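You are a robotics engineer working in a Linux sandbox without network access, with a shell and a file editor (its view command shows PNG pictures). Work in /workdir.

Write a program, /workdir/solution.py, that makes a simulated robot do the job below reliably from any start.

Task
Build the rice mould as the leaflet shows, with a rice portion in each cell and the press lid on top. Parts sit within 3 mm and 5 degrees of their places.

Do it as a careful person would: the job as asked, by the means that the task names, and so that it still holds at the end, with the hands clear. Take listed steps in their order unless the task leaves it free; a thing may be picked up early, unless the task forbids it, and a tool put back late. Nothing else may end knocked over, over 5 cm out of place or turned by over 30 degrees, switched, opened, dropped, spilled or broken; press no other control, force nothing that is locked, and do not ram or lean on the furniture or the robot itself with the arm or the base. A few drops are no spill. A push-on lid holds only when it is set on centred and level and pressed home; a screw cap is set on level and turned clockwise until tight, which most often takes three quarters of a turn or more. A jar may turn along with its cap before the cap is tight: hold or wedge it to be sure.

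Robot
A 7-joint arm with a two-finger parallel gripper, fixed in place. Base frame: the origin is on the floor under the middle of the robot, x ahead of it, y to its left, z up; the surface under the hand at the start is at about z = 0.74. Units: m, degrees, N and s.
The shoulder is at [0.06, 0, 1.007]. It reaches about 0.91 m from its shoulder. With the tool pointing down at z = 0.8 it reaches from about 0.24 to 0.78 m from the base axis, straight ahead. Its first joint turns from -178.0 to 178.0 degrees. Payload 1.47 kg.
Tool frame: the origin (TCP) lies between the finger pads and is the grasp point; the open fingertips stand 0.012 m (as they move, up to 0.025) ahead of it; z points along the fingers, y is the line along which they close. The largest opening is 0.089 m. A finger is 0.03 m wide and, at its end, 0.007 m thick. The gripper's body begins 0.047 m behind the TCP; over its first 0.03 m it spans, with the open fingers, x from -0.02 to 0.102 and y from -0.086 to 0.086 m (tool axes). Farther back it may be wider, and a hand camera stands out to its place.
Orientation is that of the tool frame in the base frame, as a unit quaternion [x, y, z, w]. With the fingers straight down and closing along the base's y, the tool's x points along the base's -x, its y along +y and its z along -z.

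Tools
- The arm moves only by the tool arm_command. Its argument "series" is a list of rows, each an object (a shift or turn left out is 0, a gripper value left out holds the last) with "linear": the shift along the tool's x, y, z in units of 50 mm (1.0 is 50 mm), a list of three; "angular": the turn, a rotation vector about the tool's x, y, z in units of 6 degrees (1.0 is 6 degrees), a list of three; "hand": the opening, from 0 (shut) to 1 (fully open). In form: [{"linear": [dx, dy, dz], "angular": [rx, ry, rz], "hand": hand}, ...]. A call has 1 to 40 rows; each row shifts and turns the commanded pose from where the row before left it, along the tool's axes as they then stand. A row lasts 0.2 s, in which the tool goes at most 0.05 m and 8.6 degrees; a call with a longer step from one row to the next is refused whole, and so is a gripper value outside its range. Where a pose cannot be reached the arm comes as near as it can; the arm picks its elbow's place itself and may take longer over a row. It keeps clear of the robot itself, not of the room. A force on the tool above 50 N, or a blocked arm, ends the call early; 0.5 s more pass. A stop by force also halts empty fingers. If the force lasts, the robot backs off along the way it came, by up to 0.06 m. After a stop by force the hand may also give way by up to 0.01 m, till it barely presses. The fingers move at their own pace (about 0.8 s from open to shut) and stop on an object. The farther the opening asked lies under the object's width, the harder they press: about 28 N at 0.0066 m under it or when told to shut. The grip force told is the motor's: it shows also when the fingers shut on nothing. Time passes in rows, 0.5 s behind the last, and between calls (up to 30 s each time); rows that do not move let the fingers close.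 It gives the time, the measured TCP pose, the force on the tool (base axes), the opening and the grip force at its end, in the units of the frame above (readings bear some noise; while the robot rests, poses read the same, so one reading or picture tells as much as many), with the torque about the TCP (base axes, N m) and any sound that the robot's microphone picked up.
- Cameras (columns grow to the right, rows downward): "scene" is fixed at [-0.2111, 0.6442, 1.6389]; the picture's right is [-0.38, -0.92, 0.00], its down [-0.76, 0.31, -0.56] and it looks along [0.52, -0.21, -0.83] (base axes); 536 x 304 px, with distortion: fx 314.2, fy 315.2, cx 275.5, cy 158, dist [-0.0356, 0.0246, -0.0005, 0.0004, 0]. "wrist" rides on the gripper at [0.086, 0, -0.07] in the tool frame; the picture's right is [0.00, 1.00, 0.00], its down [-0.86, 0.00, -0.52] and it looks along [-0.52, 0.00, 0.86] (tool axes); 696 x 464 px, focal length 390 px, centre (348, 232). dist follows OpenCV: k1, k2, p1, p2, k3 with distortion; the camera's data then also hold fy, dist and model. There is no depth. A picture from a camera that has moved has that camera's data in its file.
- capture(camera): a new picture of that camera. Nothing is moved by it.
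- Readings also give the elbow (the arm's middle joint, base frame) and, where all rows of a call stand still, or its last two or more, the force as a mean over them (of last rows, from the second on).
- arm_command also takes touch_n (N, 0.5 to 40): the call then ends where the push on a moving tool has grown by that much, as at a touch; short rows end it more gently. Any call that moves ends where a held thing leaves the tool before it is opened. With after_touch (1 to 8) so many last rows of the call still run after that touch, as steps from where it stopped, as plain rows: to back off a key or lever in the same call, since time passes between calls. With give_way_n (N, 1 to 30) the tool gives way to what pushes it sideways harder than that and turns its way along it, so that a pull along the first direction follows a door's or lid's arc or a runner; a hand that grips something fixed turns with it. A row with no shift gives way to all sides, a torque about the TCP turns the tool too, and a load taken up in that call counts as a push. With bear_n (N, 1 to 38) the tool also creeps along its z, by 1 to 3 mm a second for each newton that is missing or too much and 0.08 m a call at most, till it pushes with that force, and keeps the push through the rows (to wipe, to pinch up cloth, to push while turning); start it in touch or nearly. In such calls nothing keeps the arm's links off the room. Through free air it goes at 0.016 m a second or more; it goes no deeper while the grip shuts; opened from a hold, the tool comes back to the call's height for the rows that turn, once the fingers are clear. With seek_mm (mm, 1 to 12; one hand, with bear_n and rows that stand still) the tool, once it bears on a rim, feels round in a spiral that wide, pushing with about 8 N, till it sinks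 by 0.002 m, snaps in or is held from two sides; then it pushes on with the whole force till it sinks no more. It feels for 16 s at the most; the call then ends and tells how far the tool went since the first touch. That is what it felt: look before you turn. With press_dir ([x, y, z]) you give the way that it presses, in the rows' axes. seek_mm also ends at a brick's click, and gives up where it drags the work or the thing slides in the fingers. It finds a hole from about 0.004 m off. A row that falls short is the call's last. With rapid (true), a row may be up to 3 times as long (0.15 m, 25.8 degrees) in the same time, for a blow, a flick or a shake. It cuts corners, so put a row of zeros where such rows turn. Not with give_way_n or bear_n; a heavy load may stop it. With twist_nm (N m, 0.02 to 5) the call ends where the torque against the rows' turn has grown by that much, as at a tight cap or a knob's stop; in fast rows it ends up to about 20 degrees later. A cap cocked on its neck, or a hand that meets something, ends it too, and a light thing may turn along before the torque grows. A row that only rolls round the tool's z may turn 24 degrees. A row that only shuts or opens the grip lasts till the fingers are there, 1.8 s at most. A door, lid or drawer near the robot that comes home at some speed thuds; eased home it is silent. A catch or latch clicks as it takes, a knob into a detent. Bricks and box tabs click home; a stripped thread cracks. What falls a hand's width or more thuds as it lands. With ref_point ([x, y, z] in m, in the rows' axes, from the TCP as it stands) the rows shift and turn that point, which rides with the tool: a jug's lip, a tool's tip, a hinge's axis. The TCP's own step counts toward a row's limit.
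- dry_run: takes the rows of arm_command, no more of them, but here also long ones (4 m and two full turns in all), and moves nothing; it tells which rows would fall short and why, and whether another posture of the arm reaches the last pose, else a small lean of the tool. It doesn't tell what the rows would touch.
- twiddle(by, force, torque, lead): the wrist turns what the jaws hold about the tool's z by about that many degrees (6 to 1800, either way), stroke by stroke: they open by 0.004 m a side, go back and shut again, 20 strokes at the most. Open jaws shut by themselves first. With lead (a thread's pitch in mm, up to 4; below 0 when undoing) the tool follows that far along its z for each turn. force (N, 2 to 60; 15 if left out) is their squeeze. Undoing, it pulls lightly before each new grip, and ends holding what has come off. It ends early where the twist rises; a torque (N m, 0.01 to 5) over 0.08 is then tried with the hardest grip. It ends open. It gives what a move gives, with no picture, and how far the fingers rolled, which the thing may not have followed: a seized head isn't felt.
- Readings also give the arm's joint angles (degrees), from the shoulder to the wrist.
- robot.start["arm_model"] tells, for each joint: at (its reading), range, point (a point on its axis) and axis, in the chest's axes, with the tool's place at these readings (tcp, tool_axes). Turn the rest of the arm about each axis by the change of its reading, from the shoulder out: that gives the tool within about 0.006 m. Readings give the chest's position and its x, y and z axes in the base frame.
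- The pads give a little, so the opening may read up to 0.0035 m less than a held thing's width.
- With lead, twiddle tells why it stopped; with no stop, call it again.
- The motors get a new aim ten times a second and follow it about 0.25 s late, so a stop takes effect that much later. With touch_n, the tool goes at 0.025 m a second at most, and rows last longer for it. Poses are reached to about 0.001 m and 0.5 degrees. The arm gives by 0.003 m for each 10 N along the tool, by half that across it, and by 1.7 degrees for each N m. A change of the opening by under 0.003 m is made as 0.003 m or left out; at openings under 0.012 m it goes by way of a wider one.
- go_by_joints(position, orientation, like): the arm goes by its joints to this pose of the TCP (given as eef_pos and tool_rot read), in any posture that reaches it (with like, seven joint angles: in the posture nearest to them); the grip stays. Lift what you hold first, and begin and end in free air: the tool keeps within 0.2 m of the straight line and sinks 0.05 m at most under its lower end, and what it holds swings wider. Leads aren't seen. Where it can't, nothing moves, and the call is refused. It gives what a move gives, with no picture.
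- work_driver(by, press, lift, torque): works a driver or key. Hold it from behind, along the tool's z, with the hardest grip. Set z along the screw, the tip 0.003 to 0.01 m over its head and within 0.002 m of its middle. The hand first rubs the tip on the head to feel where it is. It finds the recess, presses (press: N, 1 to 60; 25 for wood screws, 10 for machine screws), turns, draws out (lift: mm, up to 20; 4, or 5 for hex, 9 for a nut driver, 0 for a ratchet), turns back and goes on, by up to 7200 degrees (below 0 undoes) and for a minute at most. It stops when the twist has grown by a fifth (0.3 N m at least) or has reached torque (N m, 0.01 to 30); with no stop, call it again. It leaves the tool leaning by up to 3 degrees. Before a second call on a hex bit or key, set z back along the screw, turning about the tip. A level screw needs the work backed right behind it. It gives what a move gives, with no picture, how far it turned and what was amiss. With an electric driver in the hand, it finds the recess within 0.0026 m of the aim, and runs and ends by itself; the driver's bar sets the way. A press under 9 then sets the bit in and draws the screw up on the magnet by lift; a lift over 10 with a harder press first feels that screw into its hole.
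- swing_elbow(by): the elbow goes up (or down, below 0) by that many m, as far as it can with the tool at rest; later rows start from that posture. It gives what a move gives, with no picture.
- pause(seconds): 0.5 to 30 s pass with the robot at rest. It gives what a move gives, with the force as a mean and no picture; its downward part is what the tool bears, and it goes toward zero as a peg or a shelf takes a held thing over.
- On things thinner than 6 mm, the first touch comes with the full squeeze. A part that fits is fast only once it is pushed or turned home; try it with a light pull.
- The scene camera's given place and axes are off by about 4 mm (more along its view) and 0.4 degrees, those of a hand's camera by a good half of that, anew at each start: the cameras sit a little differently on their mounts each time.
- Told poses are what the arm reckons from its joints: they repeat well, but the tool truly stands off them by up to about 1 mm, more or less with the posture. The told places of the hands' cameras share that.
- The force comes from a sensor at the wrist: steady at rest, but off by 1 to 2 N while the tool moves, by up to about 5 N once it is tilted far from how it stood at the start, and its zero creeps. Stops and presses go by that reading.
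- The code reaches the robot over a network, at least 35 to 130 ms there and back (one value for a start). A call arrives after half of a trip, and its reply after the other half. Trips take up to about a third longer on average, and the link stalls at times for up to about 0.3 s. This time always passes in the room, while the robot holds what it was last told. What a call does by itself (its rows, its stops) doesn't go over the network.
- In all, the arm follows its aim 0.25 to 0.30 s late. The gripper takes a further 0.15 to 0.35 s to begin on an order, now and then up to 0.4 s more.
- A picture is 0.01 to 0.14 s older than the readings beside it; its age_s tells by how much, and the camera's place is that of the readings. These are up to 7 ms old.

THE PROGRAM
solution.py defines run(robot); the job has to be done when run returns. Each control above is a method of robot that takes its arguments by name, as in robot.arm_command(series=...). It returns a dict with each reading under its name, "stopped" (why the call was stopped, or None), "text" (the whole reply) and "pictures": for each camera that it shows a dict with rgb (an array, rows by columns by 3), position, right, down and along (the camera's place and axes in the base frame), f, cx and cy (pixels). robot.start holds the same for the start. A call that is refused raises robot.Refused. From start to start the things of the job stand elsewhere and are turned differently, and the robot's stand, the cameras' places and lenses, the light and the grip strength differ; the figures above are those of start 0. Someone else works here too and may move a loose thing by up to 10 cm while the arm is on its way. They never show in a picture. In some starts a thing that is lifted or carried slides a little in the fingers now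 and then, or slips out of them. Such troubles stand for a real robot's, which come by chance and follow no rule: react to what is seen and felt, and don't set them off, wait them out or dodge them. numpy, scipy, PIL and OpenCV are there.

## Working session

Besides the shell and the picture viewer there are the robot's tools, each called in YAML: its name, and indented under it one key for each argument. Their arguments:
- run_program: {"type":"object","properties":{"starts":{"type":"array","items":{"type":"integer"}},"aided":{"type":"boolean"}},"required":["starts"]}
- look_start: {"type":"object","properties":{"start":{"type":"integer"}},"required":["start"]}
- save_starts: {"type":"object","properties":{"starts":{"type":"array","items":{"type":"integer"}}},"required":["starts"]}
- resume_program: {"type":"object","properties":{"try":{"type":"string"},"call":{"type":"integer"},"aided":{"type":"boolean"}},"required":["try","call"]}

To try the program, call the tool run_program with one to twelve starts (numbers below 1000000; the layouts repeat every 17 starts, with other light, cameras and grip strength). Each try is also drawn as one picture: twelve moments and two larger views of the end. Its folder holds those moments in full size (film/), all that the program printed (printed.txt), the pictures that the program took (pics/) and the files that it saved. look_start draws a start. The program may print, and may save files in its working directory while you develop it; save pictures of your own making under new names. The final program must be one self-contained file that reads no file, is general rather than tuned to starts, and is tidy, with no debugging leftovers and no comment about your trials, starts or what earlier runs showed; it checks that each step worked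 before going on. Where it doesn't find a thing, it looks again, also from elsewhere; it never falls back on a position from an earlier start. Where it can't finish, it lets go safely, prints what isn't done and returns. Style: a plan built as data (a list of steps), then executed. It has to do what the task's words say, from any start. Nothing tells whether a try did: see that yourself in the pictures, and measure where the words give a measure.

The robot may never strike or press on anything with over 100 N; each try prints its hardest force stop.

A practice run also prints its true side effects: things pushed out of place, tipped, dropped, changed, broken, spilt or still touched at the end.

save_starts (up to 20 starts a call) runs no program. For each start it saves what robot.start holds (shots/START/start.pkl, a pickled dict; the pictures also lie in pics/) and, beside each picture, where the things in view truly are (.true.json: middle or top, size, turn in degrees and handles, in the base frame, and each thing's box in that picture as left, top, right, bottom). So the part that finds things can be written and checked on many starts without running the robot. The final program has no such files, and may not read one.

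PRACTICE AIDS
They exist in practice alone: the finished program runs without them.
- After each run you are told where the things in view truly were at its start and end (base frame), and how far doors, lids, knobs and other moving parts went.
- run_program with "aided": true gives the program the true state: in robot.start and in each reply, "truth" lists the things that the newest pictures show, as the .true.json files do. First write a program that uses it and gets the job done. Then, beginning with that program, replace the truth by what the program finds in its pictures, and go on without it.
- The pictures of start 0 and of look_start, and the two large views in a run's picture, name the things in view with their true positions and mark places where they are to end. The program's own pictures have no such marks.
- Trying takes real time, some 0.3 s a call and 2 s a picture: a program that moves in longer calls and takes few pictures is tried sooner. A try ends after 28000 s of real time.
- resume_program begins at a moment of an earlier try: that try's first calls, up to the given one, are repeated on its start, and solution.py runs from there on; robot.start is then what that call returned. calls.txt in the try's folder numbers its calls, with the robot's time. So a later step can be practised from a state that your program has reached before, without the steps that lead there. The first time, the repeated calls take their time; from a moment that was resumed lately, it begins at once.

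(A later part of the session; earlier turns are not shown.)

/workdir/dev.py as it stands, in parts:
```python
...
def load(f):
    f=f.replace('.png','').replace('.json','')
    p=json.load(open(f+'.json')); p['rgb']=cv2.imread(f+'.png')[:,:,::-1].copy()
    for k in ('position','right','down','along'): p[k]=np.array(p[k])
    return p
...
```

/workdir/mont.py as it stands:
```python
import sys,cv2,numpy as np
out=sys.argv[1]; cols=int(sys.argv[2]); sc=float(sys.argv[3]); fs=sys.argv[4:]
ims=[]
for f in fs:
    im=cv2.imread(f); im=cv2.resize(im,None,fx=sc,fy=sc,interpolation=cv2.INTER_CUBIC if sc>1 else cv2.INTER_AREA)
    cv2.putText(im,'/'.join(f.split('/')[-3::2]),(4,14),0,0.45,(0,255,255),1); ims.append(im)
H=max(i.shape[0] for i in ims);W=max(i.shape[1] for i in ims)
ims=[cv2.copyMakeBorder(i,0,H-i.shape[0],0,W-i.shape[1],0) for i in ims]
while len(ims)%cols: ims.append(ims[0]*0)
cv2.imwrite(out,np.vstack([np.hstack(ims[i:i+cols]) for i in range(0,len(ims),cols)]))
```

View /workdir/m_a.png

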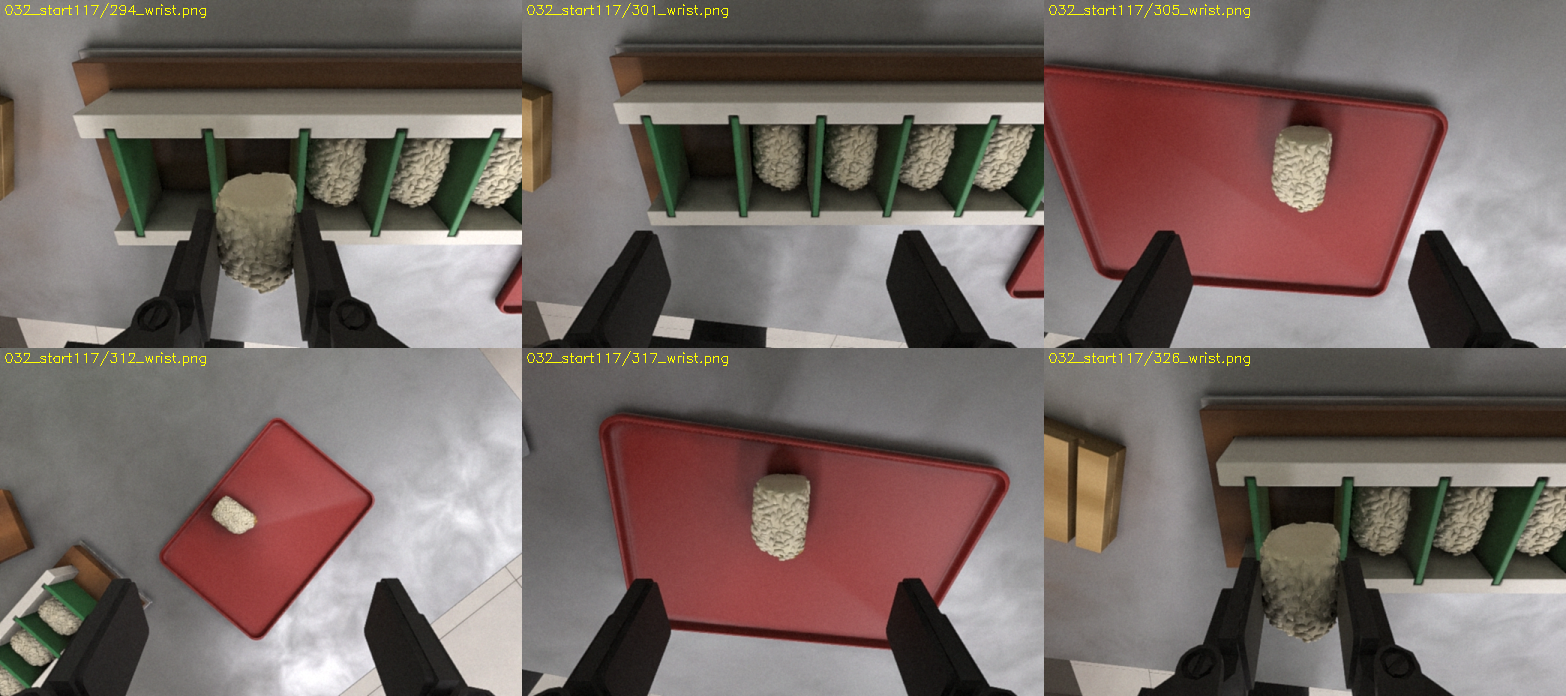

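run_program:
  starts: [124,125,126,127,128,129,130,131,132,133,134,135]

```text
start 124: the program ran to its end; ended at 483 s after 344 calls; force stops 0; side effects: none; picture: runs/033_start124/film.png
truly, at the start (base frame, m): mould base middle [0.46, 0.059, 0.753], turned -94.0 degrees; slotted wall middle [0.593, 0.335, 0.765], turned -87.0 degrees; slotted wall middle [0.659, 0.336, 0.765], turned 76.0 degrees; divider middle [0.348, 0.458, 0.772], turned -82.0 degrees; divider middle [0.353, 0.422, 0.772], turned -82.0 degrees; divider middle [0.358, 0.386, 0.772], turned -82.0 degrees; divider middle [0.363, 0.351, 0.772], turned -82.0 degrees; divider middle [0.368, 0.315, 0.772], turned -82.0 degrees; divider middle [0.373, 0.279, 0.772], turned -82.0 degrees; rice portion middle [0.389, -0.196, 0.76], turned -87.0 degrees; rice portion middle [0.393, -0.266, 0.76], turned -87.0 degrees; rice portion middle [0.396, -0.336, 0.76], turned -87.0 degrees; rice portion middle [0.473, -0.227, 0.76], turned -87.0 degrees; rice portion middle [0.476, -0.297, 0.76], turned -87.0 degrees; press lid middle [0.616, -0.055, 0.764], turned -79.0 degrees; red tray middle [0.434, -0.264, 0.745], turned -87.0 degrees
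truly, at the end (base frame, m): mould base middle [0.46, 0.059, 0.753], turned -94.0 degrees; slotted wall middle [0.495, 0.056, 0.781], turned -94.0 degrees; slotted wall middle [0.426, 0.061, 0.781], turned 86.0 degrees; divider middle [0.452, -0.056, 0.786], turned -94.0 degrees; press lid middle [0.46, 0.059, 0.824], turned 86.0 degrees; red tray middle [0.434, -0.264, 0.745], turned -87.0 degrees; divider rack middle [0.361, 0.365, 0.751], turned -83.0 degrees; mould leaflet middle [0.879, -0.043, 0.873], turned -83.0 degrees

start 125: the program ran to its end; ended at 469 s after 321 calls; force stops 0; side effects: none; picture: runs/033_start125/film.png
truly, at the start (base frame, m): mould base middle [0.534, 0.026, 0.753], turned -22.0 degrees; slotted wall middle [0.853, 0.356, 0.765], turned -112.0 degrees; slotted wall middle [0.735, 0.375, 0.765], turned 89.0 degrees; divider middle [0.602, 0.425, 0.772], turned -127.0 degrees; divider middle [0.58, 0.396, 0.772], turned -127.0 degrees; divider middle [0.559, 0.367, 0.772], turned -127.0 degrees; divider middle [0.538, 0.338, 0.772], turned -127.0 degrees; divider middle [0.516, 0.309, 0.772], turned -127.0 degrees; divider middle [0.495, 0.28, 0.772], turned -127.0 degrees; rice portion middle [0.667, -0.174, 0.76], turned -110.0 degrees; rice portion middle [0.642, -0.24, 0.76], turned -110.0 degrees; rice portion middle [0.618, -0.305, 0.76], turned -110.0 degrees; rice portion middle [0.731, -0.235, 0.76], turned -110.0 degrees; rice portion middle [0.707, -0.301, 0.76], turned -110.0 degrees; press lid middle [0.785, 0.081, 0.764], turned -82.0 degrees; red tray middle [0.681, -0.254, 0.745], turned -110.0 degrees
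truly, at the end (base frame, m): mould base middle [0.534, 0.026, 0.753], turned -22.0 degrees; slotted wall middle [0.522, -0.006, 0.781], turned 158.0 degrees; slotted wall middle [0.548, 0.058, 0.781], turned -22.0 degrees; divider middle [0.428, 0.069, 0.786], turned -22.0 degrees; press lid middle [0.535, 0.026, 0.824], turned -22.0 degrees; divider rack middle [0.545, 0.348, 0.751], turned -127.0 degrees; red tray middle [0.681, -0.254, 0.745], turned -110.0 degrees

start 126: the program ran to its end; ended at 484 s after 336 calls; force stops 0; side effects: none; picture: runs/033_start126/film.png
truly, at the start (base frame, m): mould base middle [0.59, 0.057, 0.753], turned 12.0 degrees; slotted wall middle [0.632, 0.408, 0.765], turned -84.0 degrees; slotted wall middle [0.587, 0.359, 0.765], turned 92.0 degrees; divider middle [0.509, 0.46, 0.772], turned -107.0 degrees; divider middle [0.498, 0.425, 0.772], turned -107.0 degrees; divider middle [0.488, 0.391, 0.772], turned -107.0 degrees; divider middle [0.477, 0.356, 0.772], turned -107.0 degrees; divider middle [0.466, 0.322, 0.772], turned -107.0 degrees; divider middle [0.455, 0.288, 0.772], turned -107.0 degrees; rice portion middle [0.516, -0.163, 0.76], turned -63.0 degrees; rice portion middle [0.547, -0.226, 0.76], turned -63.0 degrees; rice portion middle [0.578, -0.289, 0.76], turned -63.0 degrees; rice portion middle [0.605, -0.158, 0.76], turned -63.0 degrees; rice portion middle [0.636, -0.221, 0.76], turned -63.0 degrees; press lid middle [0.723, 0.342, 0.764], turned 84.0 degrees; red tray middle [0.584, -0.208, 0.745], turned -63.0 degrees
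truly, at the end (base frame, m): mould base middle [0.59, 0.057, 0.753], turned 12.0 degrees; slotted wall middle [0.597, 0.023, 0.781], turned -168.0 degrees; slotted wall middle [0.583, 0.09, 0.781], turned 12.0 degrees; press lid middle [0.59, 0.056, 0.824], turned 12.0 degrees; red tray middle [0.584, -0.208, 0.745], turned -63.0 degrees; mould leaflet middle [0.916, 0.017, 0.873], turned -92.0 degrees; divider rack middle [0.481, 0.371, 0.751], turned -107.0 degrees
rice portion 3: a move was stopped: stopped in row 1: the held thing left the tool; the commanded pose is now the measured one
rice portion 5: a move was stopped: stopped in row 1: the held thing left the tool; the commanded pose is now the measured one

start 127: the program ran to its end; ended at 354 s after 262 calls; force stops 0; side effects: none; picture: runs/033_start127/film.png
truly, at the start (base frame, m): mould base middle [0.392, -0.055, 0.753], turned 65.0 degrees; slotted wall middle [0.625, 0.248, 0.765], turned -93.0 degrees; slotted wall middle [0.582, 0.275, 0.765], turned 90.0 degrees; divider middle [0.435, 0.326, 0.772], turned -88.0 degrees; divider middle [0.437, 0.29, 0.772], turned -88.0 degrees; divider middle [0.438, 0.254, 0.772], turned -88.0 degrees; divider middle [0.439, 0.218, 0.772], turned -88.0 degrees; divider middle [0.441, 0.182, 0.772], turned -88.0 degrees; divider middle [0.442, 0.146, 0.772], turned -88.0 degrees; rice portion middle [0.415, -0.308, 0.76], turned -103.0 degrees; rice portion middle [0.399, -0.377, 0.76], turned -103.0 degrees; rice portion middle [0.382, -0.445, 0.76], turned -103.0 degrees; rice portion middle [0.486, -0.362, 0.76], turned -103.0 degrees; rice portion middle [0.47, -0.43, 0.76], turned -103.0 degrees; press lid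 middle [0.608, -0.087, 0.764], turned -107.0 degrees; divider rack middle [0.439, 0.236, 0.751], turned -88.0 degrees
truly, at the end (base frame, m): mould base middle [0.392, -0.055, 0.753], turned 65.0 degrees; slotted wall middle [0.424, -0.07, 0.781], turned -115.0 degrees; slotted wall middle [0.36, -0.04, 0.781], turned 65.0 degrees; divider middle [0.422, 0.008, 0.786], turned -115.0 degrees; divider middle [0.362, -0.118, 0.786], turned -115.0 degrees; divider middle [0.401, -0.034, 0.786], turned -115.0 degrees; divider middle [0.382, -0.076, 0.786], turned -115.0 degrees; divider middle [0.44, 0.049, 0.786], turned -115.0 degrees; divider middle [0.343, -0.159, 0.786], turned -115.0 degrees; rice portion middle [0.418, -0.339, 0.76], turned -101.0 degrees; rice portion middle [0.399, -0.377, 0.76], turned -103.0 degrees; rice portion middle [0.383, -0.445, 0.76], turned -103.0 degrees; rice portion middle [0.489, -0.364, 0.76], turned -102.0 degrees; rice portion middle [0.471, -0.43, 0.76], turned -103.0 degrees; press lid middle [0.608, -0.087, 0.764], turned -107.0 degrees; red tray middle [0.439, -0.387, 0.745], turned -103.0 degrees
rice portion 1: the rice is not where it was
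rice portion 1: the fingers met something on their way to the rice
rice portion 1: the fingers met something on their way to the rice
rice portion 1: the fingers met something on their way to the rice
rice portion 1: the fingers met something on their way to the rice
rice portion 1: the fingers met something on their way to the rice
rice portion 1: the fingers met something on their way to the rice
Not done: rice portion 1, rice portion 2, rice portion 3, rice portion 4, rice portion 5, press lid

start 128: the program ran to its end; ended at 495 s after 335 calls; force stops 0; side effects: none; picture: runs/033_start128/film.png
truly, at the start (base frame, m): mould base middle [0.671, -0.049, 0.753], turned -100.0 degrees; slotted wall middle [0.893, 0.226, 0.765], turned -88.0 degrees; slotted wall middle [0.811, 0.294, 0.765], turned 68.0 degrees; divider middle [0.662, 0.341, 0.772], turned -96.0 degrees; divider middle [0.659, 0.305, 0.772], turned -96.0 degrees; divider middle [0.655, 0.269, 0.772], turned -96.0 degrees; divider middle [0.651, 0.234, 0.772], turned -96.0 degrees; divider middle [0.647, 0.198, 0.772], turned -96.0 degrees; divider middle [0.644, 0.162, 0.772], turned -96.0 degrees; rice portion middle [0.545, -0.293, 0.76], turned -87.0 degrees; rice portion middle [0.548, -0.363, 0.76], turned -87.0 degrees; rice portion middle [0.552, -0.433, 0.76], turned -87.0 degrees; rice portion middle [0.628, -0.324, 0.76], turned -87.0 degrees; rice portion middle [0.632, -0.394, 0.76], turned -87.0 degrees; press lid middle [0.86, -0.074, 0.764], turned -95.0 degrees; divider rack middle [0.653, 0.251, 0.751], turned -96.0 degrees
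truly, at the end (base frame, m): mould base middle [0.671, -0.049, 0.753], turned -100.0 degrees; slotted wall middle [0.705, -0.056, 0.781], turned -100.0 degrees; slotted wall middle [0.637, -0.043, 0.781], turned 80.0 degrees; divider middle [0.65, -0.162, 0.786], turned -100.0 degrees; press lid middle [0.672, -0.049, 0.824], turned 80.0 degrees; divider rack middle [0.653, 0.251, 0.751], turned -96.0 degrees; red tray middle [0.589, -0.361, 0.745], turned -87.0 degrees; mould leaflet middle [1.071, -0.155, 0.873], turned -87.0 degrees

start 129: the program ran to its end; ended at 479 s after 332 calls; force stops 0; side effects: none; picture: runs/033_start129/film.png
truly, at the start (base frame, m): mould base middle [0.526, -0.09, 0.753], turned -50.0 degrees; slotted wall middle [0.766, 0.162, 0.765], turned -93.0 degrees; slotted wall middle [0.718, 0.193, 0.765], turned 88.0 degrees; divider middle [0.512, 0.285, 0.772], turned -61.0 degrees; divider middle [0.53, 0.253, 0.772], turned -61.0 degrees; divider middle [0.548, 0.222, 0.772], turned -61.0 degrees; divider middle [0.565, 0.19, 0.772], turned -61.0 degrees; divider middle [0.583, 0.159, 0.772], turned -61.0 degrees; divider middle [0.601, 0.128, 0.772], turned -61.0 degrees; rice portion middle [0.555, -0.38, 0.76], turned -74.0 degrees; rice portion middle [0.575, -0.448, 0.76], turned -74.0 degrees; rice portion middle [0.594, -0.515, 0.76], turned -74.0 degrees; rice portion middle [0.644, -0.391, 0.76], turned -74.0 degrees; rice portion middle [0.663, -0.458, 0.76], turned -74.0 degrees; press lid middle [0.815, -0.126, 0.764], turned -101.0 degrees; red tray middle [0.614, -0.436, 0.745], turned -74.0 degrees
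truly, at the end (base frame, m): mould base middle [0.526, -0.09, 0.753], turned -50.0 degrees; slotted wall middle [0.5, -0.113, 0.781], turned 130.0 degrees; slotted wall middle [0.553, -0.069, 0.781], turned -50.0 degrees; press lid middle [0.527, -0.09, 0.824], turned 130.0 degrees; divider rack middle [0.555, 0.208, 0.751], turned -61.0 degrees; red tray middle [0.614, -0.436, 0.745], turned -74.0 degrees
wall 2: the base is not where it was

start 130: the program ran to its end; ended at 503 s after 325 calls; force stops 0; side effects: none; picture: runs/033_start130/film.png
truly, at the start (base frame, m): mould base middle [0.487, -0.025, 0.753], turned -175.0 degrees; slotted wall middle [0.708, 0.245, 0.765], turned -85.0 degrees; slotted wall middle [0.654, 0.198, 0.765], turned 85.0 degrees; divider middle [0.554, 0.3, 0.772], turned -107.0 degrees; divider middle [0.544, 0.266, 0.772], turned -107.0 degrees; divider middle [0.533, 0.231, 0.772], turned -107.0 degrees; divider middle [0.523, 0.197, 0.772], turned -107.0 degrees; divider middle [0.513, 0.162, 0.772], turned -107.0 degrees; divider middle [0.503, 0.128, 0.772], turned -107.0 degrees; rice portion middle [0.588, -0.328, 0.76], turned -92.0 degrees; rice portion middle [0.586, -0.398, 0.76], turned -92.0 degrees; rice portion middle [0.584, -0.468, 0.76], turned -92.0 degrees; rice portion middle [0.669, -0.365, 0.76], turned -92.0 degrees; rice portion middle [0.667, -0.435, 0.76], turned -92.0 degrees; press lid middle [0.751, -0.095, 0.764], turned -111.0 degrees; divider rack middle [0.528, 0.214, 0.751], turned -107.0 degrees
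truly, at the end (base frame, m): mould base middle [0.487, -0.025, 0.753], turned -175.0 degrees; slotted wall middle [0.49, -0.059, 0.781], turned -175.0 degrees; press lid middle [0.487, -0.025, 0.824], turned -175.0 degrees; divider rack middle [0.527, 0.212, 0.751], turned -106.0 degrees; red tray middle [0.627, -0.399, 0.745], turned -92.0 degrees
press lid: the lid is not where it was

start 131: the program ran to its end; ended at 581 s after 339 calls; force stops 0; side effects: none; picture: runs/033_start131/film.png
truly, at the start (base frame, m): mould base middle [0.513, 0.063, 0.753], turned -95.0 degrees; slotted wall middle [0.637, 0.331, 0.765], turned -97.0 degrees; slotted wall middle [0.585, 0.365, 0.765], turned 90.0 degrees; divider middle [0.396, 0.43, 0.772], turned -57.0 degrees; divider middle [0.416, 0.4, 0.772], turned -57.0 degrees; divider middle [0.436, 0.37, 0.772], turned -57.0 degrees; divider middle [0.456, 0.34, 0.772], turned -57.0 degrees; divider middle [0.476, 0.31, 0.772], turned -57.0 degrees; divider middle [0.495, 0.28, 0.772], turned -57.0 degrees; rice portion middle [0.463, -0.183, 0.76], turned -83.0 degrees; rice portion middle [0.472, -0.252, 0.76], turned -83.0 degrees; rice portion middle [0.481, -0.322, 0.76], turned -83.0 degrees; rice portion middle [0.548, -0.207, 0.76], turned -83.0 degrees; rice portion middle [0.557, -0.276, 0.76], turned -83.0 degrees; press lid middle [0.71, -0.03, 0.764], turned 90.0 degrees; red tray middle [0.512, -0.247, 0.745], turned -83.0 degrees
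truly, at the end (base frame, m): mould base middle [0.513, 0.063, 0.753], turned -95.0 degrees; slotted wall middle [0.548, 0.06, 0.781], turned 85.0 degrees; slotted wall middle [0.478, 0.066, 0.781], turned 85.0 degrees; divider middle [0.508, -0.006, 0.786], turned -96.0 degrees; divider middle [0.515, 0.086, 0.786], turned -96.0 degrees; divider middle [0.536, 0.237, 0.742], turned -97.0 degrees; divider middle [0.512, 0.04, 0.786], turned -96.0 degrees; divider middle [0.523, 0.177, 0.786], turned -95.0 degrees; divider middle [0.504, -0.051, 0.786], turned -96.0 degrees; rice portion middle [0.463, -0.183, 0.76], turned -83.0 degrees; rice portion middle [0.472, -0.252, 0.76], turned -83.0 degrees; rice portion middle [0.481, -0.322, 0.76], turned -83.0 degrees; rice portion middle [0.548, -0.207, 0.76], turned -83.0 degrees; press lid middle [0.71, -0.03, 0.764], turned 90.0 degrees; divider rack middle [0.447, 0.355, 0.751], turned -57.0 degrees
wall 2: a move was stopped: stopped in row 6: the held thing left the tool; the commanded pose is now the measured one
wall 2: the wall is not in the fingers
divider 4: a move was stopped: the held thing left the tool; the commanded pose is now the measured one
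divider 5: no divider can be found and taken
divider 5: no divider can be found and taken
divider 5: no divider can be found and taken
divider 5: no divider can be found and taken
divider 5: no divider can be found and taken
divider 5: no divider can be found and taken
divider 5: no divider can be found and taken
Not done: divider 5, rice portion 1, rice portion 2, rice portion 3, rice portion 4, rice portion 5, press lid

start 132: the program ran to its end; ended at 490 s after 333 calls; force stops 0; side effects: none; picture: runs/033_start132/film.png
truly, at the start (base frame, m): mould base middle [0.585, 0.058, 0.753], turned -92.0 degrees; slotted wall middle [0.738, 0.395, 0.765], turned -61.0 degrees; slotted wall middle [0.627, 0.375, 0.765], turned 85.0 degrees; divider middle [0.512, 0.432, 0.772], turned -79.0 degrees; divider middle [0.518, 0.396, 0.772], turned -79.0 degrees; divider middle [0.525, 0.361, 0.772], turned -79.0 degrees; divider middle [0.532, 0.325, 0.772], turned -79.0 degrees; divider middle [0.538, 0.29, 0.772], turned -79.0 degrees; divider middle [0.545, 0.255, 0.772], turned -79.0 degrees; rice portion middle [0.494, -0.222, 0.76], turned -81.0 degrees; rice portion middle [0.505, -0.291, 0.76], turned -81.0 degrees; rice portion middle [0.515, -0.36, 0.76], turned -81.0 degrees; rice portion middle [0.581, -0.244, 0.76], turned -81.0 degrees; rice portion middle [0.591, -0.313, 0.76], turned -81.0 degrees; press lid middle [0.739, 0.005, 0.764], turned -100.0 degrees; divider rack middle [0.528, 0.343, 0.751], turned -79.0 degrees
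truly, at the end (base frame, m): mould base middle [0.585, 0.058, 0.753], turned -92.0 degrees; slotted wall middle [0.619, 0.056, 0.781], turned -92.0 degrees; slotted wall middle [0.55, 0.059, 0.781], turned 88.0 degrees; divider middle [0.58, -0.057, 0.786], turned -92.0 degrees; press lid middle [0.585, 0.058, 0.824], turned -92.0 degrees; divider rack middle [0.528, 0.34, 0.751], turned -79.0 degrees; mould leaflet middle [0.979, 0.006, 0.873], turned -90.0 degrees; red tray middle [0.545, -0.285, 0.745], turned -81.0 degrees
divider 2: a move was stopped: stopped in row 3: the held thing left the tool; the commanded pose is now the measured one

start 133: the program ran to its end; ended at 494 s after 332 calls; force stops 0; side effects: none; picture: runs/033_start133/film.png
truly, at the start (base frame, m): mould base middle [0.6, -0.054, 0.753], turned -79.0 degrees; slotted wall middle [0.741, 0.18, 0.765], turned -98.0 degrees; slotted wall middle [0.636, 0.293, 0.765], turned 86.0 degrees; divider middle [0.538, 0.347, 0.772], turned -87.0 degrees; divider middle [0.54, 0.311, 0.772], turned -87.0 degrees; divider middle [0.542, 0.275, 0.772], turned -87.0 degrees; divider middle [0.544, 0.239, 0.772], turned -87.0 degrees; divider middle [0.546, 0.203, 0.772], turned -87.0 degrees; divider middle [0.548, 0.167, 0.772], turned -87.0 degrees; rice portion middle [0.551, -0.314, 0.76], turned -93.0 degrees; rice portion middle [0.548, -0.384, 0.76], turned -93.0 degrees; rice portion middle [0.544, -0.454, 0.76], turned -93.0 degrees; rice portion middle [0.631, -0.353, 0.76], turned -93.0 degrees; rice portion middle [0.628, -0.422, 0.76], turned -93.0 degrees; press lid middle [0.758, -0.096, 0.764], turned -93.0 degrees; red tray middle [0.589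, -0.386, 0.745], turned -93.0 degrees
truly, at the end (base frame, m): mould base middle [0.6, -0.054, 0.753], turned -79.0 degrees; slotted wall middle [0.566, -0.061, 0.781], turned 101.0 degrees; slotted wall middle [0.634, -0.048, 0.781], turned -79.0 degrees; divider middle [0.577, 0.059, 0.786], turned -79.0 degrees; press lid middle [0.601, -0.054, 0.824], turned -79.0 degrees; mould leaflet middle [0.975, -0.021, 0.873], turned -96.0 degrees; divider rack middle [0.543, 0.257, 0.751], turned -87.0 degrees; red tray middle [0.589, -0.386, 0.745], turned -93.0 degrees
rice portion 3: the rice is not in the fingers

start 134: the program ran to its end; ended at 478 s after 331 calls; force stops 0; side effects: none; picture: runs/033_start134/film.png
truly, at the start (base frame, m): mould base middle [0.593, -0.049, 0.753], turned -79.0 degrees; slotted wall middle [0.807, 0.28, 0.765], turned -97.0 degrees; slotted wall middle [0.667, 0.279, 0.765], turned 91.0 degrees; divider middle [0.582, 0.366, 0.772], turned -102.0 degrees; divider middle [0.575, 0.33, 0.772], turned -102.0 degrees; divider middle [0.568, 0.295, 0.772], turned -102.0 degrees; divider middle [0.56, 0.26, 0.772], turned -102.0 degrees; divider middle [0.553, 0.225, 0.772], turned -102.0 degrees; divider middle [0.546, 0.189, 0.772], turned -102.0 degrees; rice portion middle [0.494, -0.324, 0.76], turned -78.0 degrees; rice portion middle [0.509, -0.392, 0.76], turned -78.0 degrees; rice portion middle [0.524, -0.461, 0.76], turned -78.0 degrees; rice portion middle [0.581, -0.34, 0.76], turned -78.0 degrees; rice portion middle [0.596, -0.409, 0.76], turned -78.0 degrees; press lid middle [0.779, -0.017, 0.764], turned 77.0 degrees; red tray middle [0.549, -0.384, 0.745], turned -78.0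 degrees
truly, at the end (base frame, m): mould base middle [0.593, -0.049, 0.753], turned -79.0 degrees; slotted wall middle [0.56, -0.057, 0.781], turned 101.0 degrees; slotted wall middle [0.627, -0.043, 0.781], turned -79.0 degrees; divider middle [0.571, 0.063, 0.786], turned -79.0 degrees; press lid middle [0.594, -0.049, 0.824], turned -79.0 degrees; divider rack middle [0.564, 0.276, 0.751], turned -101.0 degrees; red tray middle [0.549, -0.384, 0.745], turned -78.0 degrees; mould leaflet middle [1.01, 0.065, 0.873], turned -83.0 degrees
rice portion 2: the rice is not in the fingers

start 135: the program ran to its end; ended at 451 s after 317 calls; force stops 0; side effects: none; picture: runs/033_start135/film.png
truly, at the start (base frame, m): mould base middle [0.499, -0.044, 0.753], turned 49.0 degrees; slotted wall middle [0.722, 0.261, 0.765], turned -96.0 degrees; slotted wall middle [0.614, 0.292, 0.765], turned 103.0 degrees; divider middle [0.478, 0.347, 0.772], turned -96.0 degrees; divider middle [0.474, 0.312, 0.772], turned -96.0 degrees; divider middle [0.47, 0.276, 0.772], turned -96.0 degrees; divider middle [0.466, 0.24, 0.772], turned -96.0 degrees; divider middle [0.462, 0.204, 0.772], turned -96.0 degrees; divider middle [0.459, 0.168, 0.772], turned -96.0 degrees; rice portion middle [0.543, -0.3, 0.76], turned -105.0 degrees; rice portion middle [0.525, -0.367, 0.76], turned -105.0 degrees; rice portion middle [0.507, -0.435, 0.76], turned -105.0 degrees; rice portion middle [0.613, -0.355, 0.76], turned -105.0 degrees; rice portion middle [0.595, -0.422, 0.76], turned -105.0 degrees; press lid middle [0.766, -0.161, 0.764], turned 96.0 degrees; red tray middle [0.565, -0.378, 0.745], turned -105.0 degrees
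truly, at the end (base frame, m): mould base middle [0.499, -0.044, 0.753], turned 49.0 degrees; slotted wall middle [0.525, -0.067, 0.781], turned -131.0 degrees; slotted wall middle [0.473, -0.021, 0.781], turned 49.0 degrees; press lid middle [0.5, -0.044, 0.824], turned 49.0 degrees; red tray middle [0.565, -0.378, 0.745], turned -105.0 degrees; divider rack middle [0.468, 0.258, 0.751], turned -96.0 degrees
```

```bash
cd /workdir && P=runs/033_start127/pics; ls $P/*_wrist.png | tail -16 | tr '\n' ' '; python mont.py m_a.png 3 0.75 $(ls $P/*_wrist.png | tail -15 | head -9); P=runs/033_start131/pics; ls $P/*_wrist.png | tail -40 | tr '\n' ' ';  python mont.py m_b.png 3 0.75 $(ls $P/*_wrist.png | tail -6)
```

```text
runs/033_start127/pics/211_wrist.png runs/033_start127/pics/218_wrist.png runs/033_start127/pics/223_wrist.png runs/033_start127/pics/228_wrist.png runs/033_start127/pics/232_wrist.png runs/033_start127/pics/239_wrist.png runs/033_start127/pics/244_wrist.png runs/033_start127/pics/251_wrist.png runs/033_start127/pics/255_wrist.png runs/033_start127/pics/263_wrist.png runs/033_start127/pics/267_wrist.png runs/033_start127/pics/275_wrist.png runs/033_start127/pics/279_wrist.png runs/033_start127/pics/286_wrist.png runs/033_start127/pics/291_wrist.png runs/033_start127/pics/298_wrist.png runs/033_start131/pics/199_wrist.png runs/033_start131/pics/209_wrist.png runs/033_start131/pics/216_wrist.png runs/033_start131/pics/221_wrist.png runs/033_start131/pics/231_wrist.png runs/033_start131/pics/237_wrist.png runs/033_start131/pics/243_wrist.png runs/033_start131/pics/253_wrist.png runs/033_start131/pics/257_wrist.png runs/033_start131/pics/260_wrist.png runs/033_start131/pics/263_wrist.png runs/033_start131/pics/266_wrist.png runs/033_start131/pics/270_wrist.png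 runs/033_start131/pics/274_wrist.png runs/033_start131/pics/284_wrist.png runs/033_start131/pics/290_wrist.png runs/033_start131/pics/296_wrist.png runs/033_start131/pics/305_wrist.png runs/033_start131/pics/312_wrist.png runs/033_start131/pics/316_wrist.png runs/033_start131/pics/319_wrist.png runs/033_start131/pics/323_wrist.png runs/033_start131/pics/326_wrist.png runs/033_start131/pics/329_wrist.png runs/033_start131/pics/332_wrist.png runs/033_start131/pics/336_wrist.png runs/033_start131/pics/339_wrist.png runs/033_start131/pics/342_wrist.png runs/033_start131/pics/345_wrist.png runs/033_start131/pics/349_wrist.png runs/033_start131/pics/352_wrist.png runs/033_start131/pics/355_wrist.png runs/033_start131/pics/358_wrist.png runs/033_start131/pics/361_wrist.png runs/033_start131/pics/365_wrist.png runs/033_start131/pics/368_wrist.png runs/033_start131/pics/371_wrist.png runs/033_start131/pics/374_wrist.png runs/033_start131/pics/378_wrist.png runs/033_start131/pics/381_wrist.png 
```

View /workdir/m_a.png

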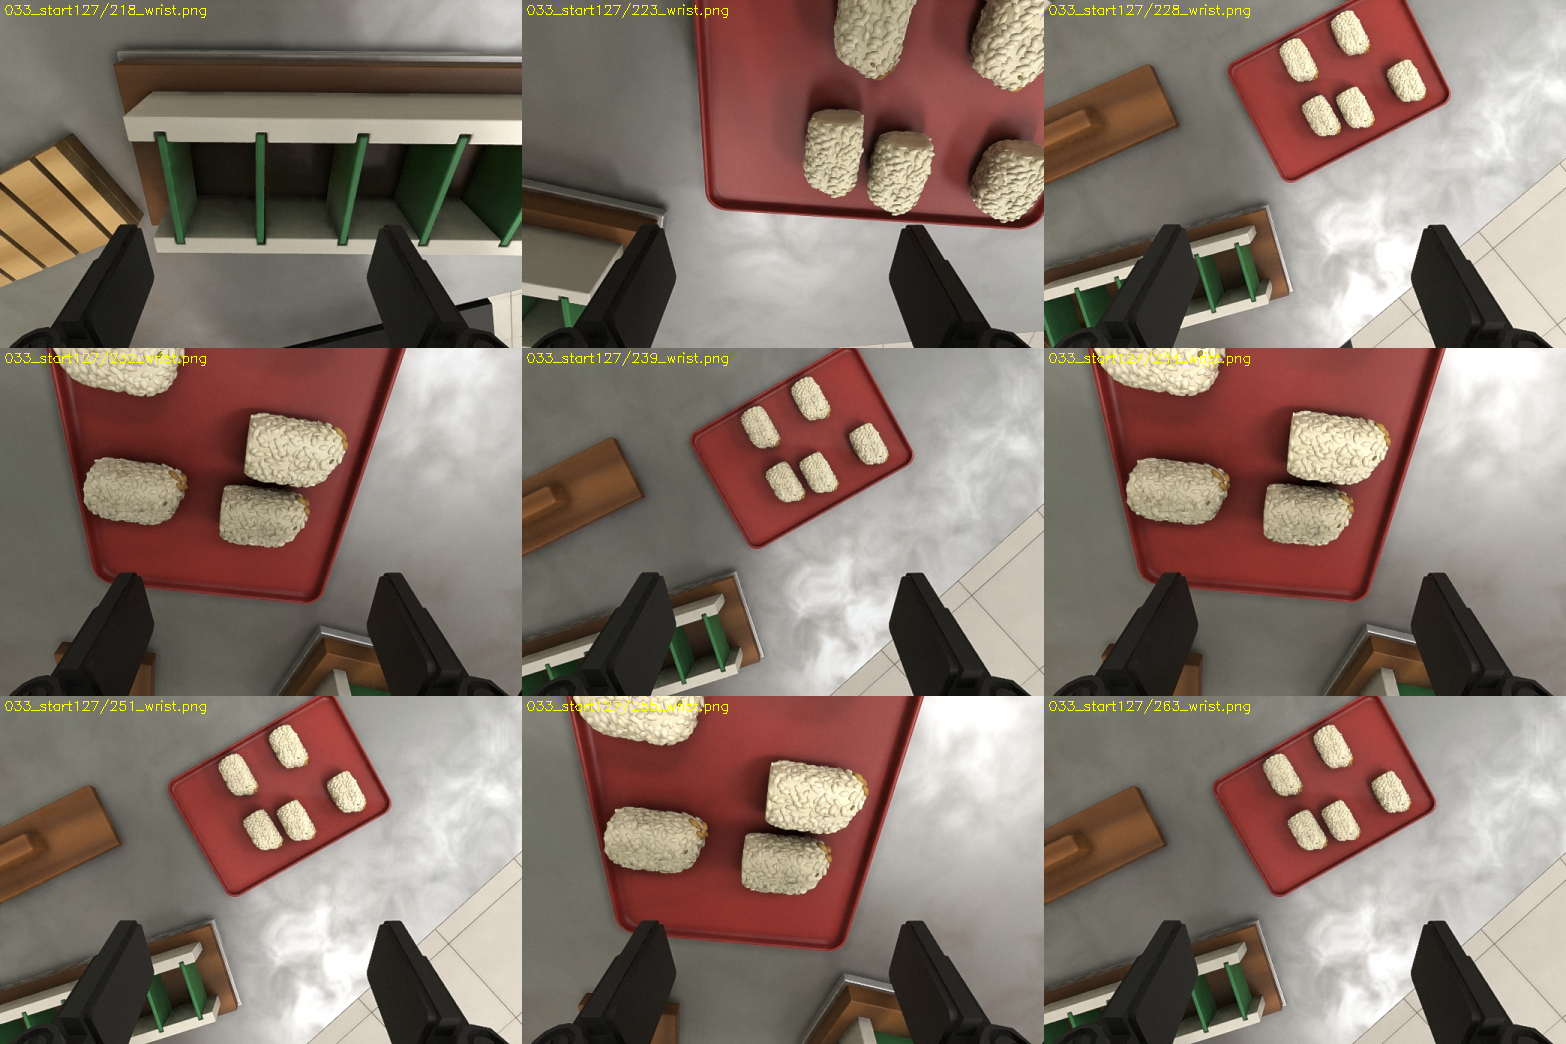

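View /workdir/m_b.png

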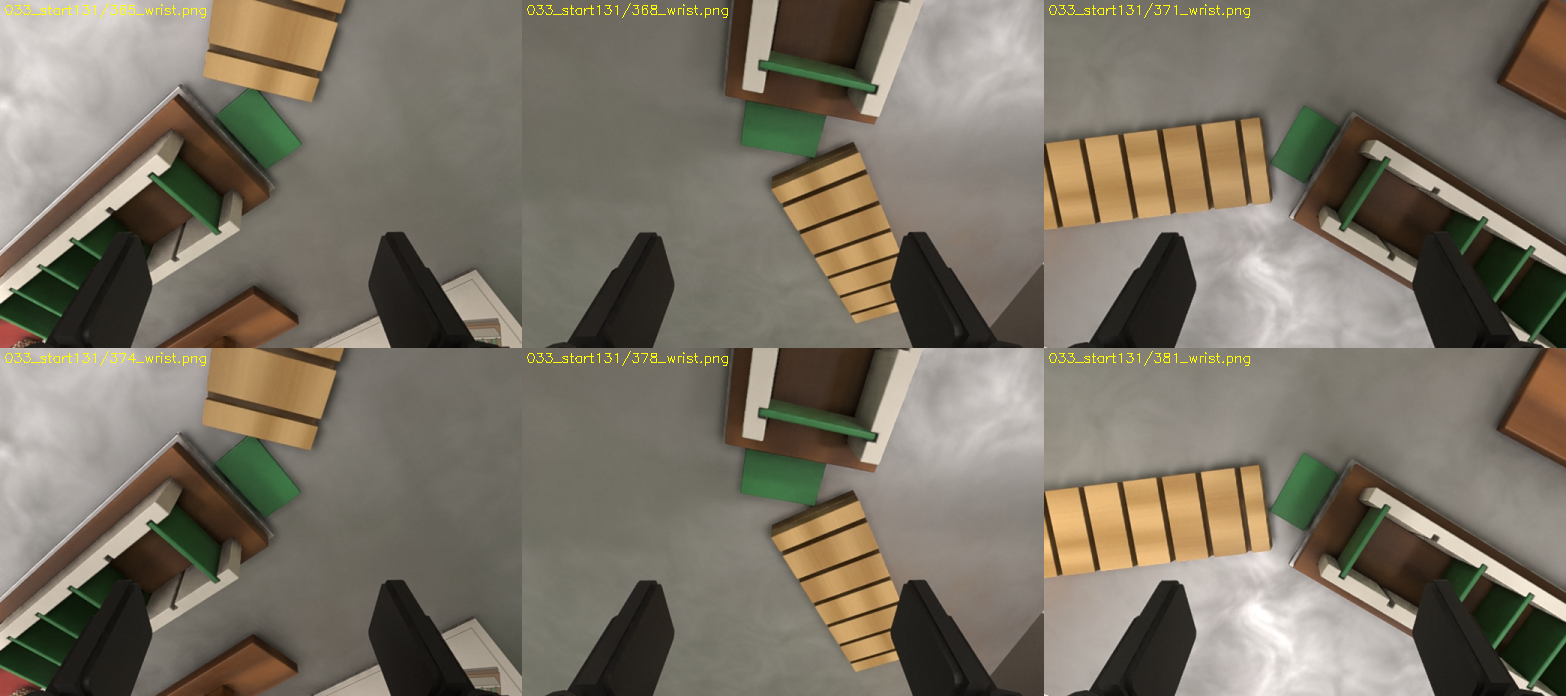

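```bash
cd /workdir && cat dev.py | head -60; cat mk.sh; cat tr.sh; cat x_drop2.py | head -70; grep -n "#dev" src/*.py | cut -c1-200; sed -n 208,240p runs/033_start127/calls.txt | tr '\n' ';'
```

```text
import json,cv2,numpy as np,glob
def load(f):
    f=f.replace('.png','').replace('.json','')
    p=json.load(open(f+'.json')); p['rgb']=cv2.imread(f+'.png')[:,:,::-1].copy()
    for k in ('position','right','down','along'): p[k]=np.array(p[k])
    return p
def proj(p,X):
    d=X-p['position']; z=d@p['along']
    return np.stack([p['cx']+p['f']*(d@p['right'])/z,p['cy']+p['f']*(d@p['down'])/z],-1)
def rect(p,c,yaw,z,xr,yr,res):
    a=np.radians(yaw); u=np.array([np.cos(a),np.sin(a),0]); v=np.array([-np.sin(a),np.cos(a),0])
    xs=np.arange(xr[0],xr[1],res); ys=np.arange(yr[1],yr[0],-res)
    X=np.array([c[0],c[1],z])+xs[None,:,None]*u+ys[:,None,None]*v
    uv=proj(p,X).astype(np.float32)
    im=cv2.remap(p['rgb'][:,:,::-1].copy(),uv[...,0],uv[...,1],cv2.INTER_CUBIC)
    for x in np.arange(np.ceil(xr[0]*100),xr[1]*100):
        i=int(round((x/100-xr[0])/res)); cv2.line(im,(i,0),(i,6),(0,255,255)); 
        if x%2==0: cv2.putText(im,str(int(x*10)),(i-8,18),0,0.35,(0,255,255))
    for y in np.arange(np.ceil(yr[0]*100),yr[1]*100):
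        j=int(round((yr[1]-y/100)/res)); cv2.line(im,(0,j),(6,j),(0,255,255)); cv2.putText(im,str(int(y*10)),(8,j+4),0,0.35,(0,255,255))
    return im
def draw(view,parts,others=(),sc=1.0,win=1.5):
    import core as C
    im=np.clip(view.rgb[:,:,::-1],0,255).astype(np.uint8).copy(); im[~view.free]=im[~view.free]//2+np.array([60,0,0],np.uint8)
    im=cv2.resize(im,None,fx=sc,fy=sc,interpolation=cv2.INTER_CUBIC)
    for p in parts:
        if p.kind not in C.EDGES:
            for q in view.project(C.box_corners(*p.boxes()[0])): cv2.circle(im,tuple(((q+.5)*sc-.5).round().astype(int)),2,(255,0,255),-1)
            continue
        s=C.Scan(view,p,[o for o in others if o is not p],0)
        if len(s.points)<4: continue
        t=s.matching(); o=t*0; uv=view.project(C.apply(p.frame,s.points['at']))
        for q,oo,tt in zip(uv,o,t):
            cv2.circle(im,tuple(((q+.5)*sc-.5).round().astype(int)),1,(0,255,0) if tt>.5 and abs(oo)<1.2 else (0,0,255),-1)
    return im
def tile(ims,cols):
    ims=list(ims)
    while len(ims)%cols: ims.append(ims[0]*0)
    return np.vstack([np.hstack(ims[i:i+cols]) for i in range(0,len(ims),cols)])
cat src/[0-9]*.py > core.py
for d in runs/$1_start*; do echo "--- $d"; grep -E "TROUBLE|LOST|REFUSED|STOPPED|Not done|stray|ledge|in rack|SOUND|Error|flat" $d/printed.txt | cut -c1-190 | head -${2:-14}; done

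DROPS = {}
_put = put
def put(bench):
    kind = bench.held.kind
    rng = np.random.default_rng(int(abs(bench.arm.correction[0, 3]) * 1e7))
    if not DROPS:
        DROPS["wall"] = [0] * int(rng.integers(0, 2)) + [1]
    if DROPS.get(kind) and DROPS[kind].pop(0):
        there, here = bench.above(tool_for(bench, bench.grasp.place)), bench.above(bench.arm.goal)
        t = rng.uniform(0.3, 0.85)
        tool = pose((there - here)[:3, 3] * t) @ here @ pose(turn=(rng.choice([-1, 1]) * 14, 0, rng.uniform(-12, 12)))
        bench.fly(tool)
        bench.arm.grip(0.07)
        note("DROPPED", kind, round(t, 2))
        raise Trouble("dropped")
    _put(bench)
PLAN = PLAN[:5]
src/10_head.py:105:CLOCK = [None]  #dev
src/10_head.py:106:def note(*a):  #dev
src/10_head.py:107:    print("%6.1f" % (CLOCK[0].reading["t"] if CLOCK[0] else 0), *a)  #dev
src/10_head.py:108:def show(f):  #dev
src/10_head.py:109:    return "[%.2f %.2f %.2f | %.2f %.2f %.2f]" % (*(f[:3, 3] * 1000), *turn_of(f))  #dev
src/40_find.py:239:    note("  stray %.2f %.2f" % (scores.max(), quality), show(part.frame), "lean %.0f" % lean_of(part.frame))  #dev
src/50_arm.py:107:        CLOCK[0] = self  #dev
src/50_arm.py:135:        if self.reading["stopped"] and "as was asked" not in self.reading["stopped"]:  #dev
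src/50_arm.py:136:            note("STOPPED", self.reading["stopped"], self.reading["eef_pos"], self.opening)  #dev
src/50_arm.py:137:        if "sound" in self.reading["text"]:  #dev
src/50_arm.py:138:            note("SOUND", [l for l in self.reading["text"].splitlines() if "sound" in l])  #dev
src/50_arm.py:191:            note("SWING REFUSED")  #dev
src/50_arm.py:194:        if self.reading["stopped"] or "sound" in self.reading["text"]:  #dev
src/50_arm.py:195:            note("SWING STOPPED", self.reading["eef_pos"], [l for l in self.reading["text"].splitlines() if "sound" in l])  #dev
src/50_arm.py:208:        self.truth = reply.get("truth")  #dev
src/60_bench.py:94:            note("  dip", round(dip, 3))  #dev
src/60_bench.py:180:        note("survey", {k: [(round(float(q), 2), p.kind) if p.flat else round(float(q), 2) for q, p in v] for k, v in found.items()})  #dev
src/60_bench.py:203:        note("  in rack", len(self.spare("divider")), "of", self.missing("divider"))  #dev
src/60_bench.py:236:        note("  stray at", show(stray.frame))  #dev
src/60_bench.py:256:        note("  askew", np.round(qualities, 2), show(stray.frame))  #dev
src/60_bench.py:278:        note("  track", np.round(qualities, 2), show(inverse(self.base.frame) @ base.frame), *map(show, implied))  #dev
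src/70_take.py:50:        OPT[:] = [solid.kind, along, pitch, roll, bite, grip.width]  #dev
src/70_take.py:92:                note("grasp", OPT[0].replace(" ", "_"), "r %.3f" % joints.radius(part.frame[:3, 3]), *OPT[1:])  #dev
src/70_take.py:108:                note("  confirm rice", show(inverse(old) @ part.frame), true_off(bench, part))  #dev
src/70_take.py:115:        note("  confirm %.2f" % quality, ends_match(view, part), show(inverse(old) @ part.frame), true_off(bench, part))  #dev
src/70_take.py:119:    note("  confirm %.2f" % quality, slide, show(inverse(old) @ part.frame), true_off(bench, Part("divider", part.frame @ pose(slide if slide is not None else (0, 0, 0)))))  #dev
src/70_take.py:143:        dump(bench, part.name)  #dev
src/70_take.py:158:            note("  floor", show(inverse(tool) @ arm.tool), growth, arm.reading["wrist_force"])  #dev
src/70_take.py:162:    note("  grip", arm.opening, arm.reading["grasp_force"], arm.reading["wrist_force"], show(inverse(tool) @ arm.tool))  #dev
src/70_take.py:228:            note("  ledge", ledge.kind, show(on_it))  #dev
src/70_take.py:234:                note("  ledge moved", show(inverse(ledge.frame) @ seen.frame))  #dev
src/70_take.py:261:OPT = []  #dev
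src/80_steps.py:41:    note("  hold quality %.2f" % best)  #dev
src/80_steps.py:47:    note("  inhand", bench.arm.opening, bench.arm.reading["grasp_force"], true_off(bench, bench.carried(view.tool)[0]))  #dev
src/80_steps.py:53:    note("  held", show(inverse(view.tool @ bench.held.frame) @ frame), true_off(bench, Part(name, frame)))  #dev
src/80_steps.py:85:        note("  seat", size, show(inverse(tool) @ arm.tool), arm.reading["wrist_force"], arm.reading["ft_torque"])  #dev
src/80_steps.py:103:        note("  centre", np.round(ends, 4))  #dev
src/80_steps.py:154:        note("  check rice", view.sample(view.colour(kind), ridge).mean())  #dev
src/80_steps.py:160:        note("  check %.2f" % quality, show(inverse(place) @ part.frame))  #dev
src/80_steps.py:164:        note("  check %.2f" % quality, show(inverse(place) @ part.frame))  #dev
src/80_steps.py:166:    note("  placed", true_off(bench, Part(kind, bench.base.frame @ place_of(kind, index))))  #dev
src/80_steps.py:193:def true_off(bench, part):  #dev
src/80_steps.py:194:    truth = bench.arm.truth  #dev
src/80_steps.py:195:    if not truth:  #dev
src/80_steps.py:196:        return ""  #dev
src/80_steps.py:197:    truth = truth["things"] if isinstance(truth, dict) else truth  #dev
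src/80_steps.py:198:    mid = apply(part.frame, (0, 0, 0.004 if part.kind == "lid" else -SIZE[part.kind][2] / 2))  #dev
src/80_steps.py:199:    c = [t for t in truth if part.name in t["name"] and "rack" not in t["name"]]  #dev
src/80_steps.py:200:    if not c:  #dev
src/80_steps.py:201:        return "T none"  #dev
src/80_steps.py:202:    t = min(c, key=lambda t: np.linalg.norm(t["centre"] - mid))  #dev
src/80_steps.py:203:    d = (t["centre"] - mid) @ part.frame[:3, :3] * 1000  #dev
src/80_steps.py:204:    return "T(%.1f %.1f %.1f yaw %.0f tilt %.0f)" % (*d, wrap(t["yaw"] + 90 * (part.name in ("rice", "divider")) - yaw_of(part.frame), 180), t["tilt"])  #dev
src/80_steps.py:205:def dump(bench, kind):  #dev
src/80_steps.py:206:    truth = bench.arm.truth or []  #dev
src/80_steps.py:207:    truth = truth["things"] if isinstance(truth, dict) else truth  #dev
src/80_steps.py:208:    note("  TRUTH", [(t["name"][-4:], t["centre"], t["yaw"], t["tilt"]) for t in truth if kind in t["name"]])  #dev
src/80_steps.py:219:    note("cal", show(bench.arm.correction), show(found[0].frame))  #dev
src/80_steps.py:231:    note("LOST", part.kind, show(part.frame))  #dev
src/80_steps.py:237:    dump(bench, part.name)  #dev
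src/80_steps.py:280:            note("TROUBLE", str(trouble)[:70])  #dev
src/80_steps.py:287:        note("==", name)  #dev
src/80_steps.py:292:    print("END" + " " * 3000)  #dev
208 293.8 s arm_command;209 294.9 s pause;210 295.0 s capture;211 296.2 s arm_command;212 298.6 s arm_command;213 299.4 s arm_command;214 300.4 s arm_command;215 302.3 s go_by_joints;216 303.4 s pause;217 303.5 s capture;218 305.5 s go_by_joints;219 306.3 s arm_command;220 307.4 s pause;221 307.4 s capture;222 308.6 s arm_command;223 311.0 s arm_command;224 311.8 s arm_command;225 312.8 s arm_command;226 314.7 s go_by_joints;227 315.8 s pause;228 315.9 s capture;229 317.9 s go_by_joints;230 318.6 s arm_command;231 319.7 s pause;232 319.8 s capture;233 321.0 s arm_command;234 323.5 s arm_command;235 324.3 s arm_command;236 325.3 s arm_command;237 327.2 s go_by_joints;238 328.3 s pause;239 328.4 s capture;240 330.3 s go_by_joints;
```

```bash
cd /workdir && ls shots | head -30; python - <<'E'
import json,glob
f=sorted(glob.glob('shots/*/pics/*scene.true.json'))[0]
for t in json.load(open(f)) if isinstance(json.load(open(f)),list) else json.load(open(f)).get('things',[]):
    print({k:v for k,v in t.items() if k!='box'})
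E
```

```text
0
1
10
11
12
13
14
15
16
17
2
26
3
4
43
5
6
7
8
9
{'name': 'mould base', 'centre': [0.353, 0.315, 0.753], 'size': [0.304, 0.12, 0.026], 'yaw': -56.0, 'tilt': 0, 'foot_top_z': [0.74, 0.766]}
{'name': 'slotted wall', 'centre': [0.33, 0.713, 0.765], 'size': [0.26, 0.012, 0.05], 'yaw': -55.0, 'tilt': 0, 'foot_top_z': [0.74, 0.79]}
{'name': 'slotted wall', 'centre': [0.261, 0.631, 0.765], 'size': [0.26, 0.012, 0.05], 'yaw': 149.0, 'tilt': 0, 'foot_top_z': [0.74, 0.79]}
{'name': 'divider', 'centre': [0.121, 0.64, 0.772], 'size': [0.004, 0.066, 0.04], 'yaw': -46.0, 'tilt': 0, 'foot_top_z': [0.752, 0.792]}
{'name': 'divider', 'centre': [0.146, 0.614, 0.772], 'size': [0.004, 0.066, 0.04], 'yaw': -46.0, 'tilt': 0, 'foot_top_z': [0.752, 0.792]}
{'name': 'divider', 'centre': [0.171, 0.588, 0.772], 'size': [0.004, 0.066, 0.04], 'yaw': -46.0, 'tilt': 0, 'foot_top_z': [0.752, 0.792]}
{'name': 'divider', 'centre': [0.196, 0.562, 0.772], 'size': [0.004, 0.066, 0.04], 'yaw': -46.0, 'tilt': 0, 'foot_top_z': [0.752, 0.792]}
{'name': 'divider', 'centre': [0.221, 0.536, 0.772], 'size': [0.004, 0.066, 0.04], 'yaw': -46.0, 'tilt': 0, 'foot_top_z': [0.752, 0.792]}
{'name': 'divider', 'centre': [0.246, 0.51, 0.772], 'size': [0.004, 0.066, 0.04], 'yaw': -46.0, 'tilt': 0, 'foot_top_z': [0.752, 0.792]}
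{'name': 'rice portion', 'centre': [0.645, 0.139, 0.76], 'size': [0.033, 0.051, 0.033], 'yaw': -18.0, 'tilt': 0, 'foot_top_z': [0.744, 0.777]}
{'name': 'rice portion', 'centre': [0.711, 0.117, 0.76], 'size': [0.033, 0.051, 0.033], 'yaw': -18.0, 'tilt': 0, 'foot_top_z': [0.744, 0.777]}
{'name': 'rice portion', 'centre': [0.778, 0.096, 0.76], 'size': [0.033, 0.051, 0.033], 'yaw': -18.0, 'tilt': 0, 'foot_top_z': [0.744, 0.777]}
{'name': 'rice portion', 'centre': [0.703, 0.206, 0.76], 'size': [0.033, 0.051, 0.033], 'yaw': -18.0, 'tilt': 0, 'foot_top_z': [0.744, 0.777]}
{'name': 'rice portion', 'centre': [0.77, 0.185, 0.76], 'size': [0.033, 0.051, 0.033], 'yaw': -18.0, 'tilt': 0, 'foot_top_z': [0.744, 0.777]}
{'name': 'press lid', 'centre': [0.536, 0.483, 0.764], 'size': [0.26, 0.082, 0.048], 'yaw': 118.0, 'tilt': 0, 'foot_top_z': [0.74, 0.788]}
{'name': 'red tray', 'centre': [0.724, 0.156, 0.745], 'size': [0.24, 0.17, 0.011], 'yaw': -18.0, 'tilt': 0, 'foot_top_z': [0.74, 0.751]}
```

```bash
cd /workdir && cp solution.py final_033.py && cp core.py solution.py
```

```text
(no output)
```

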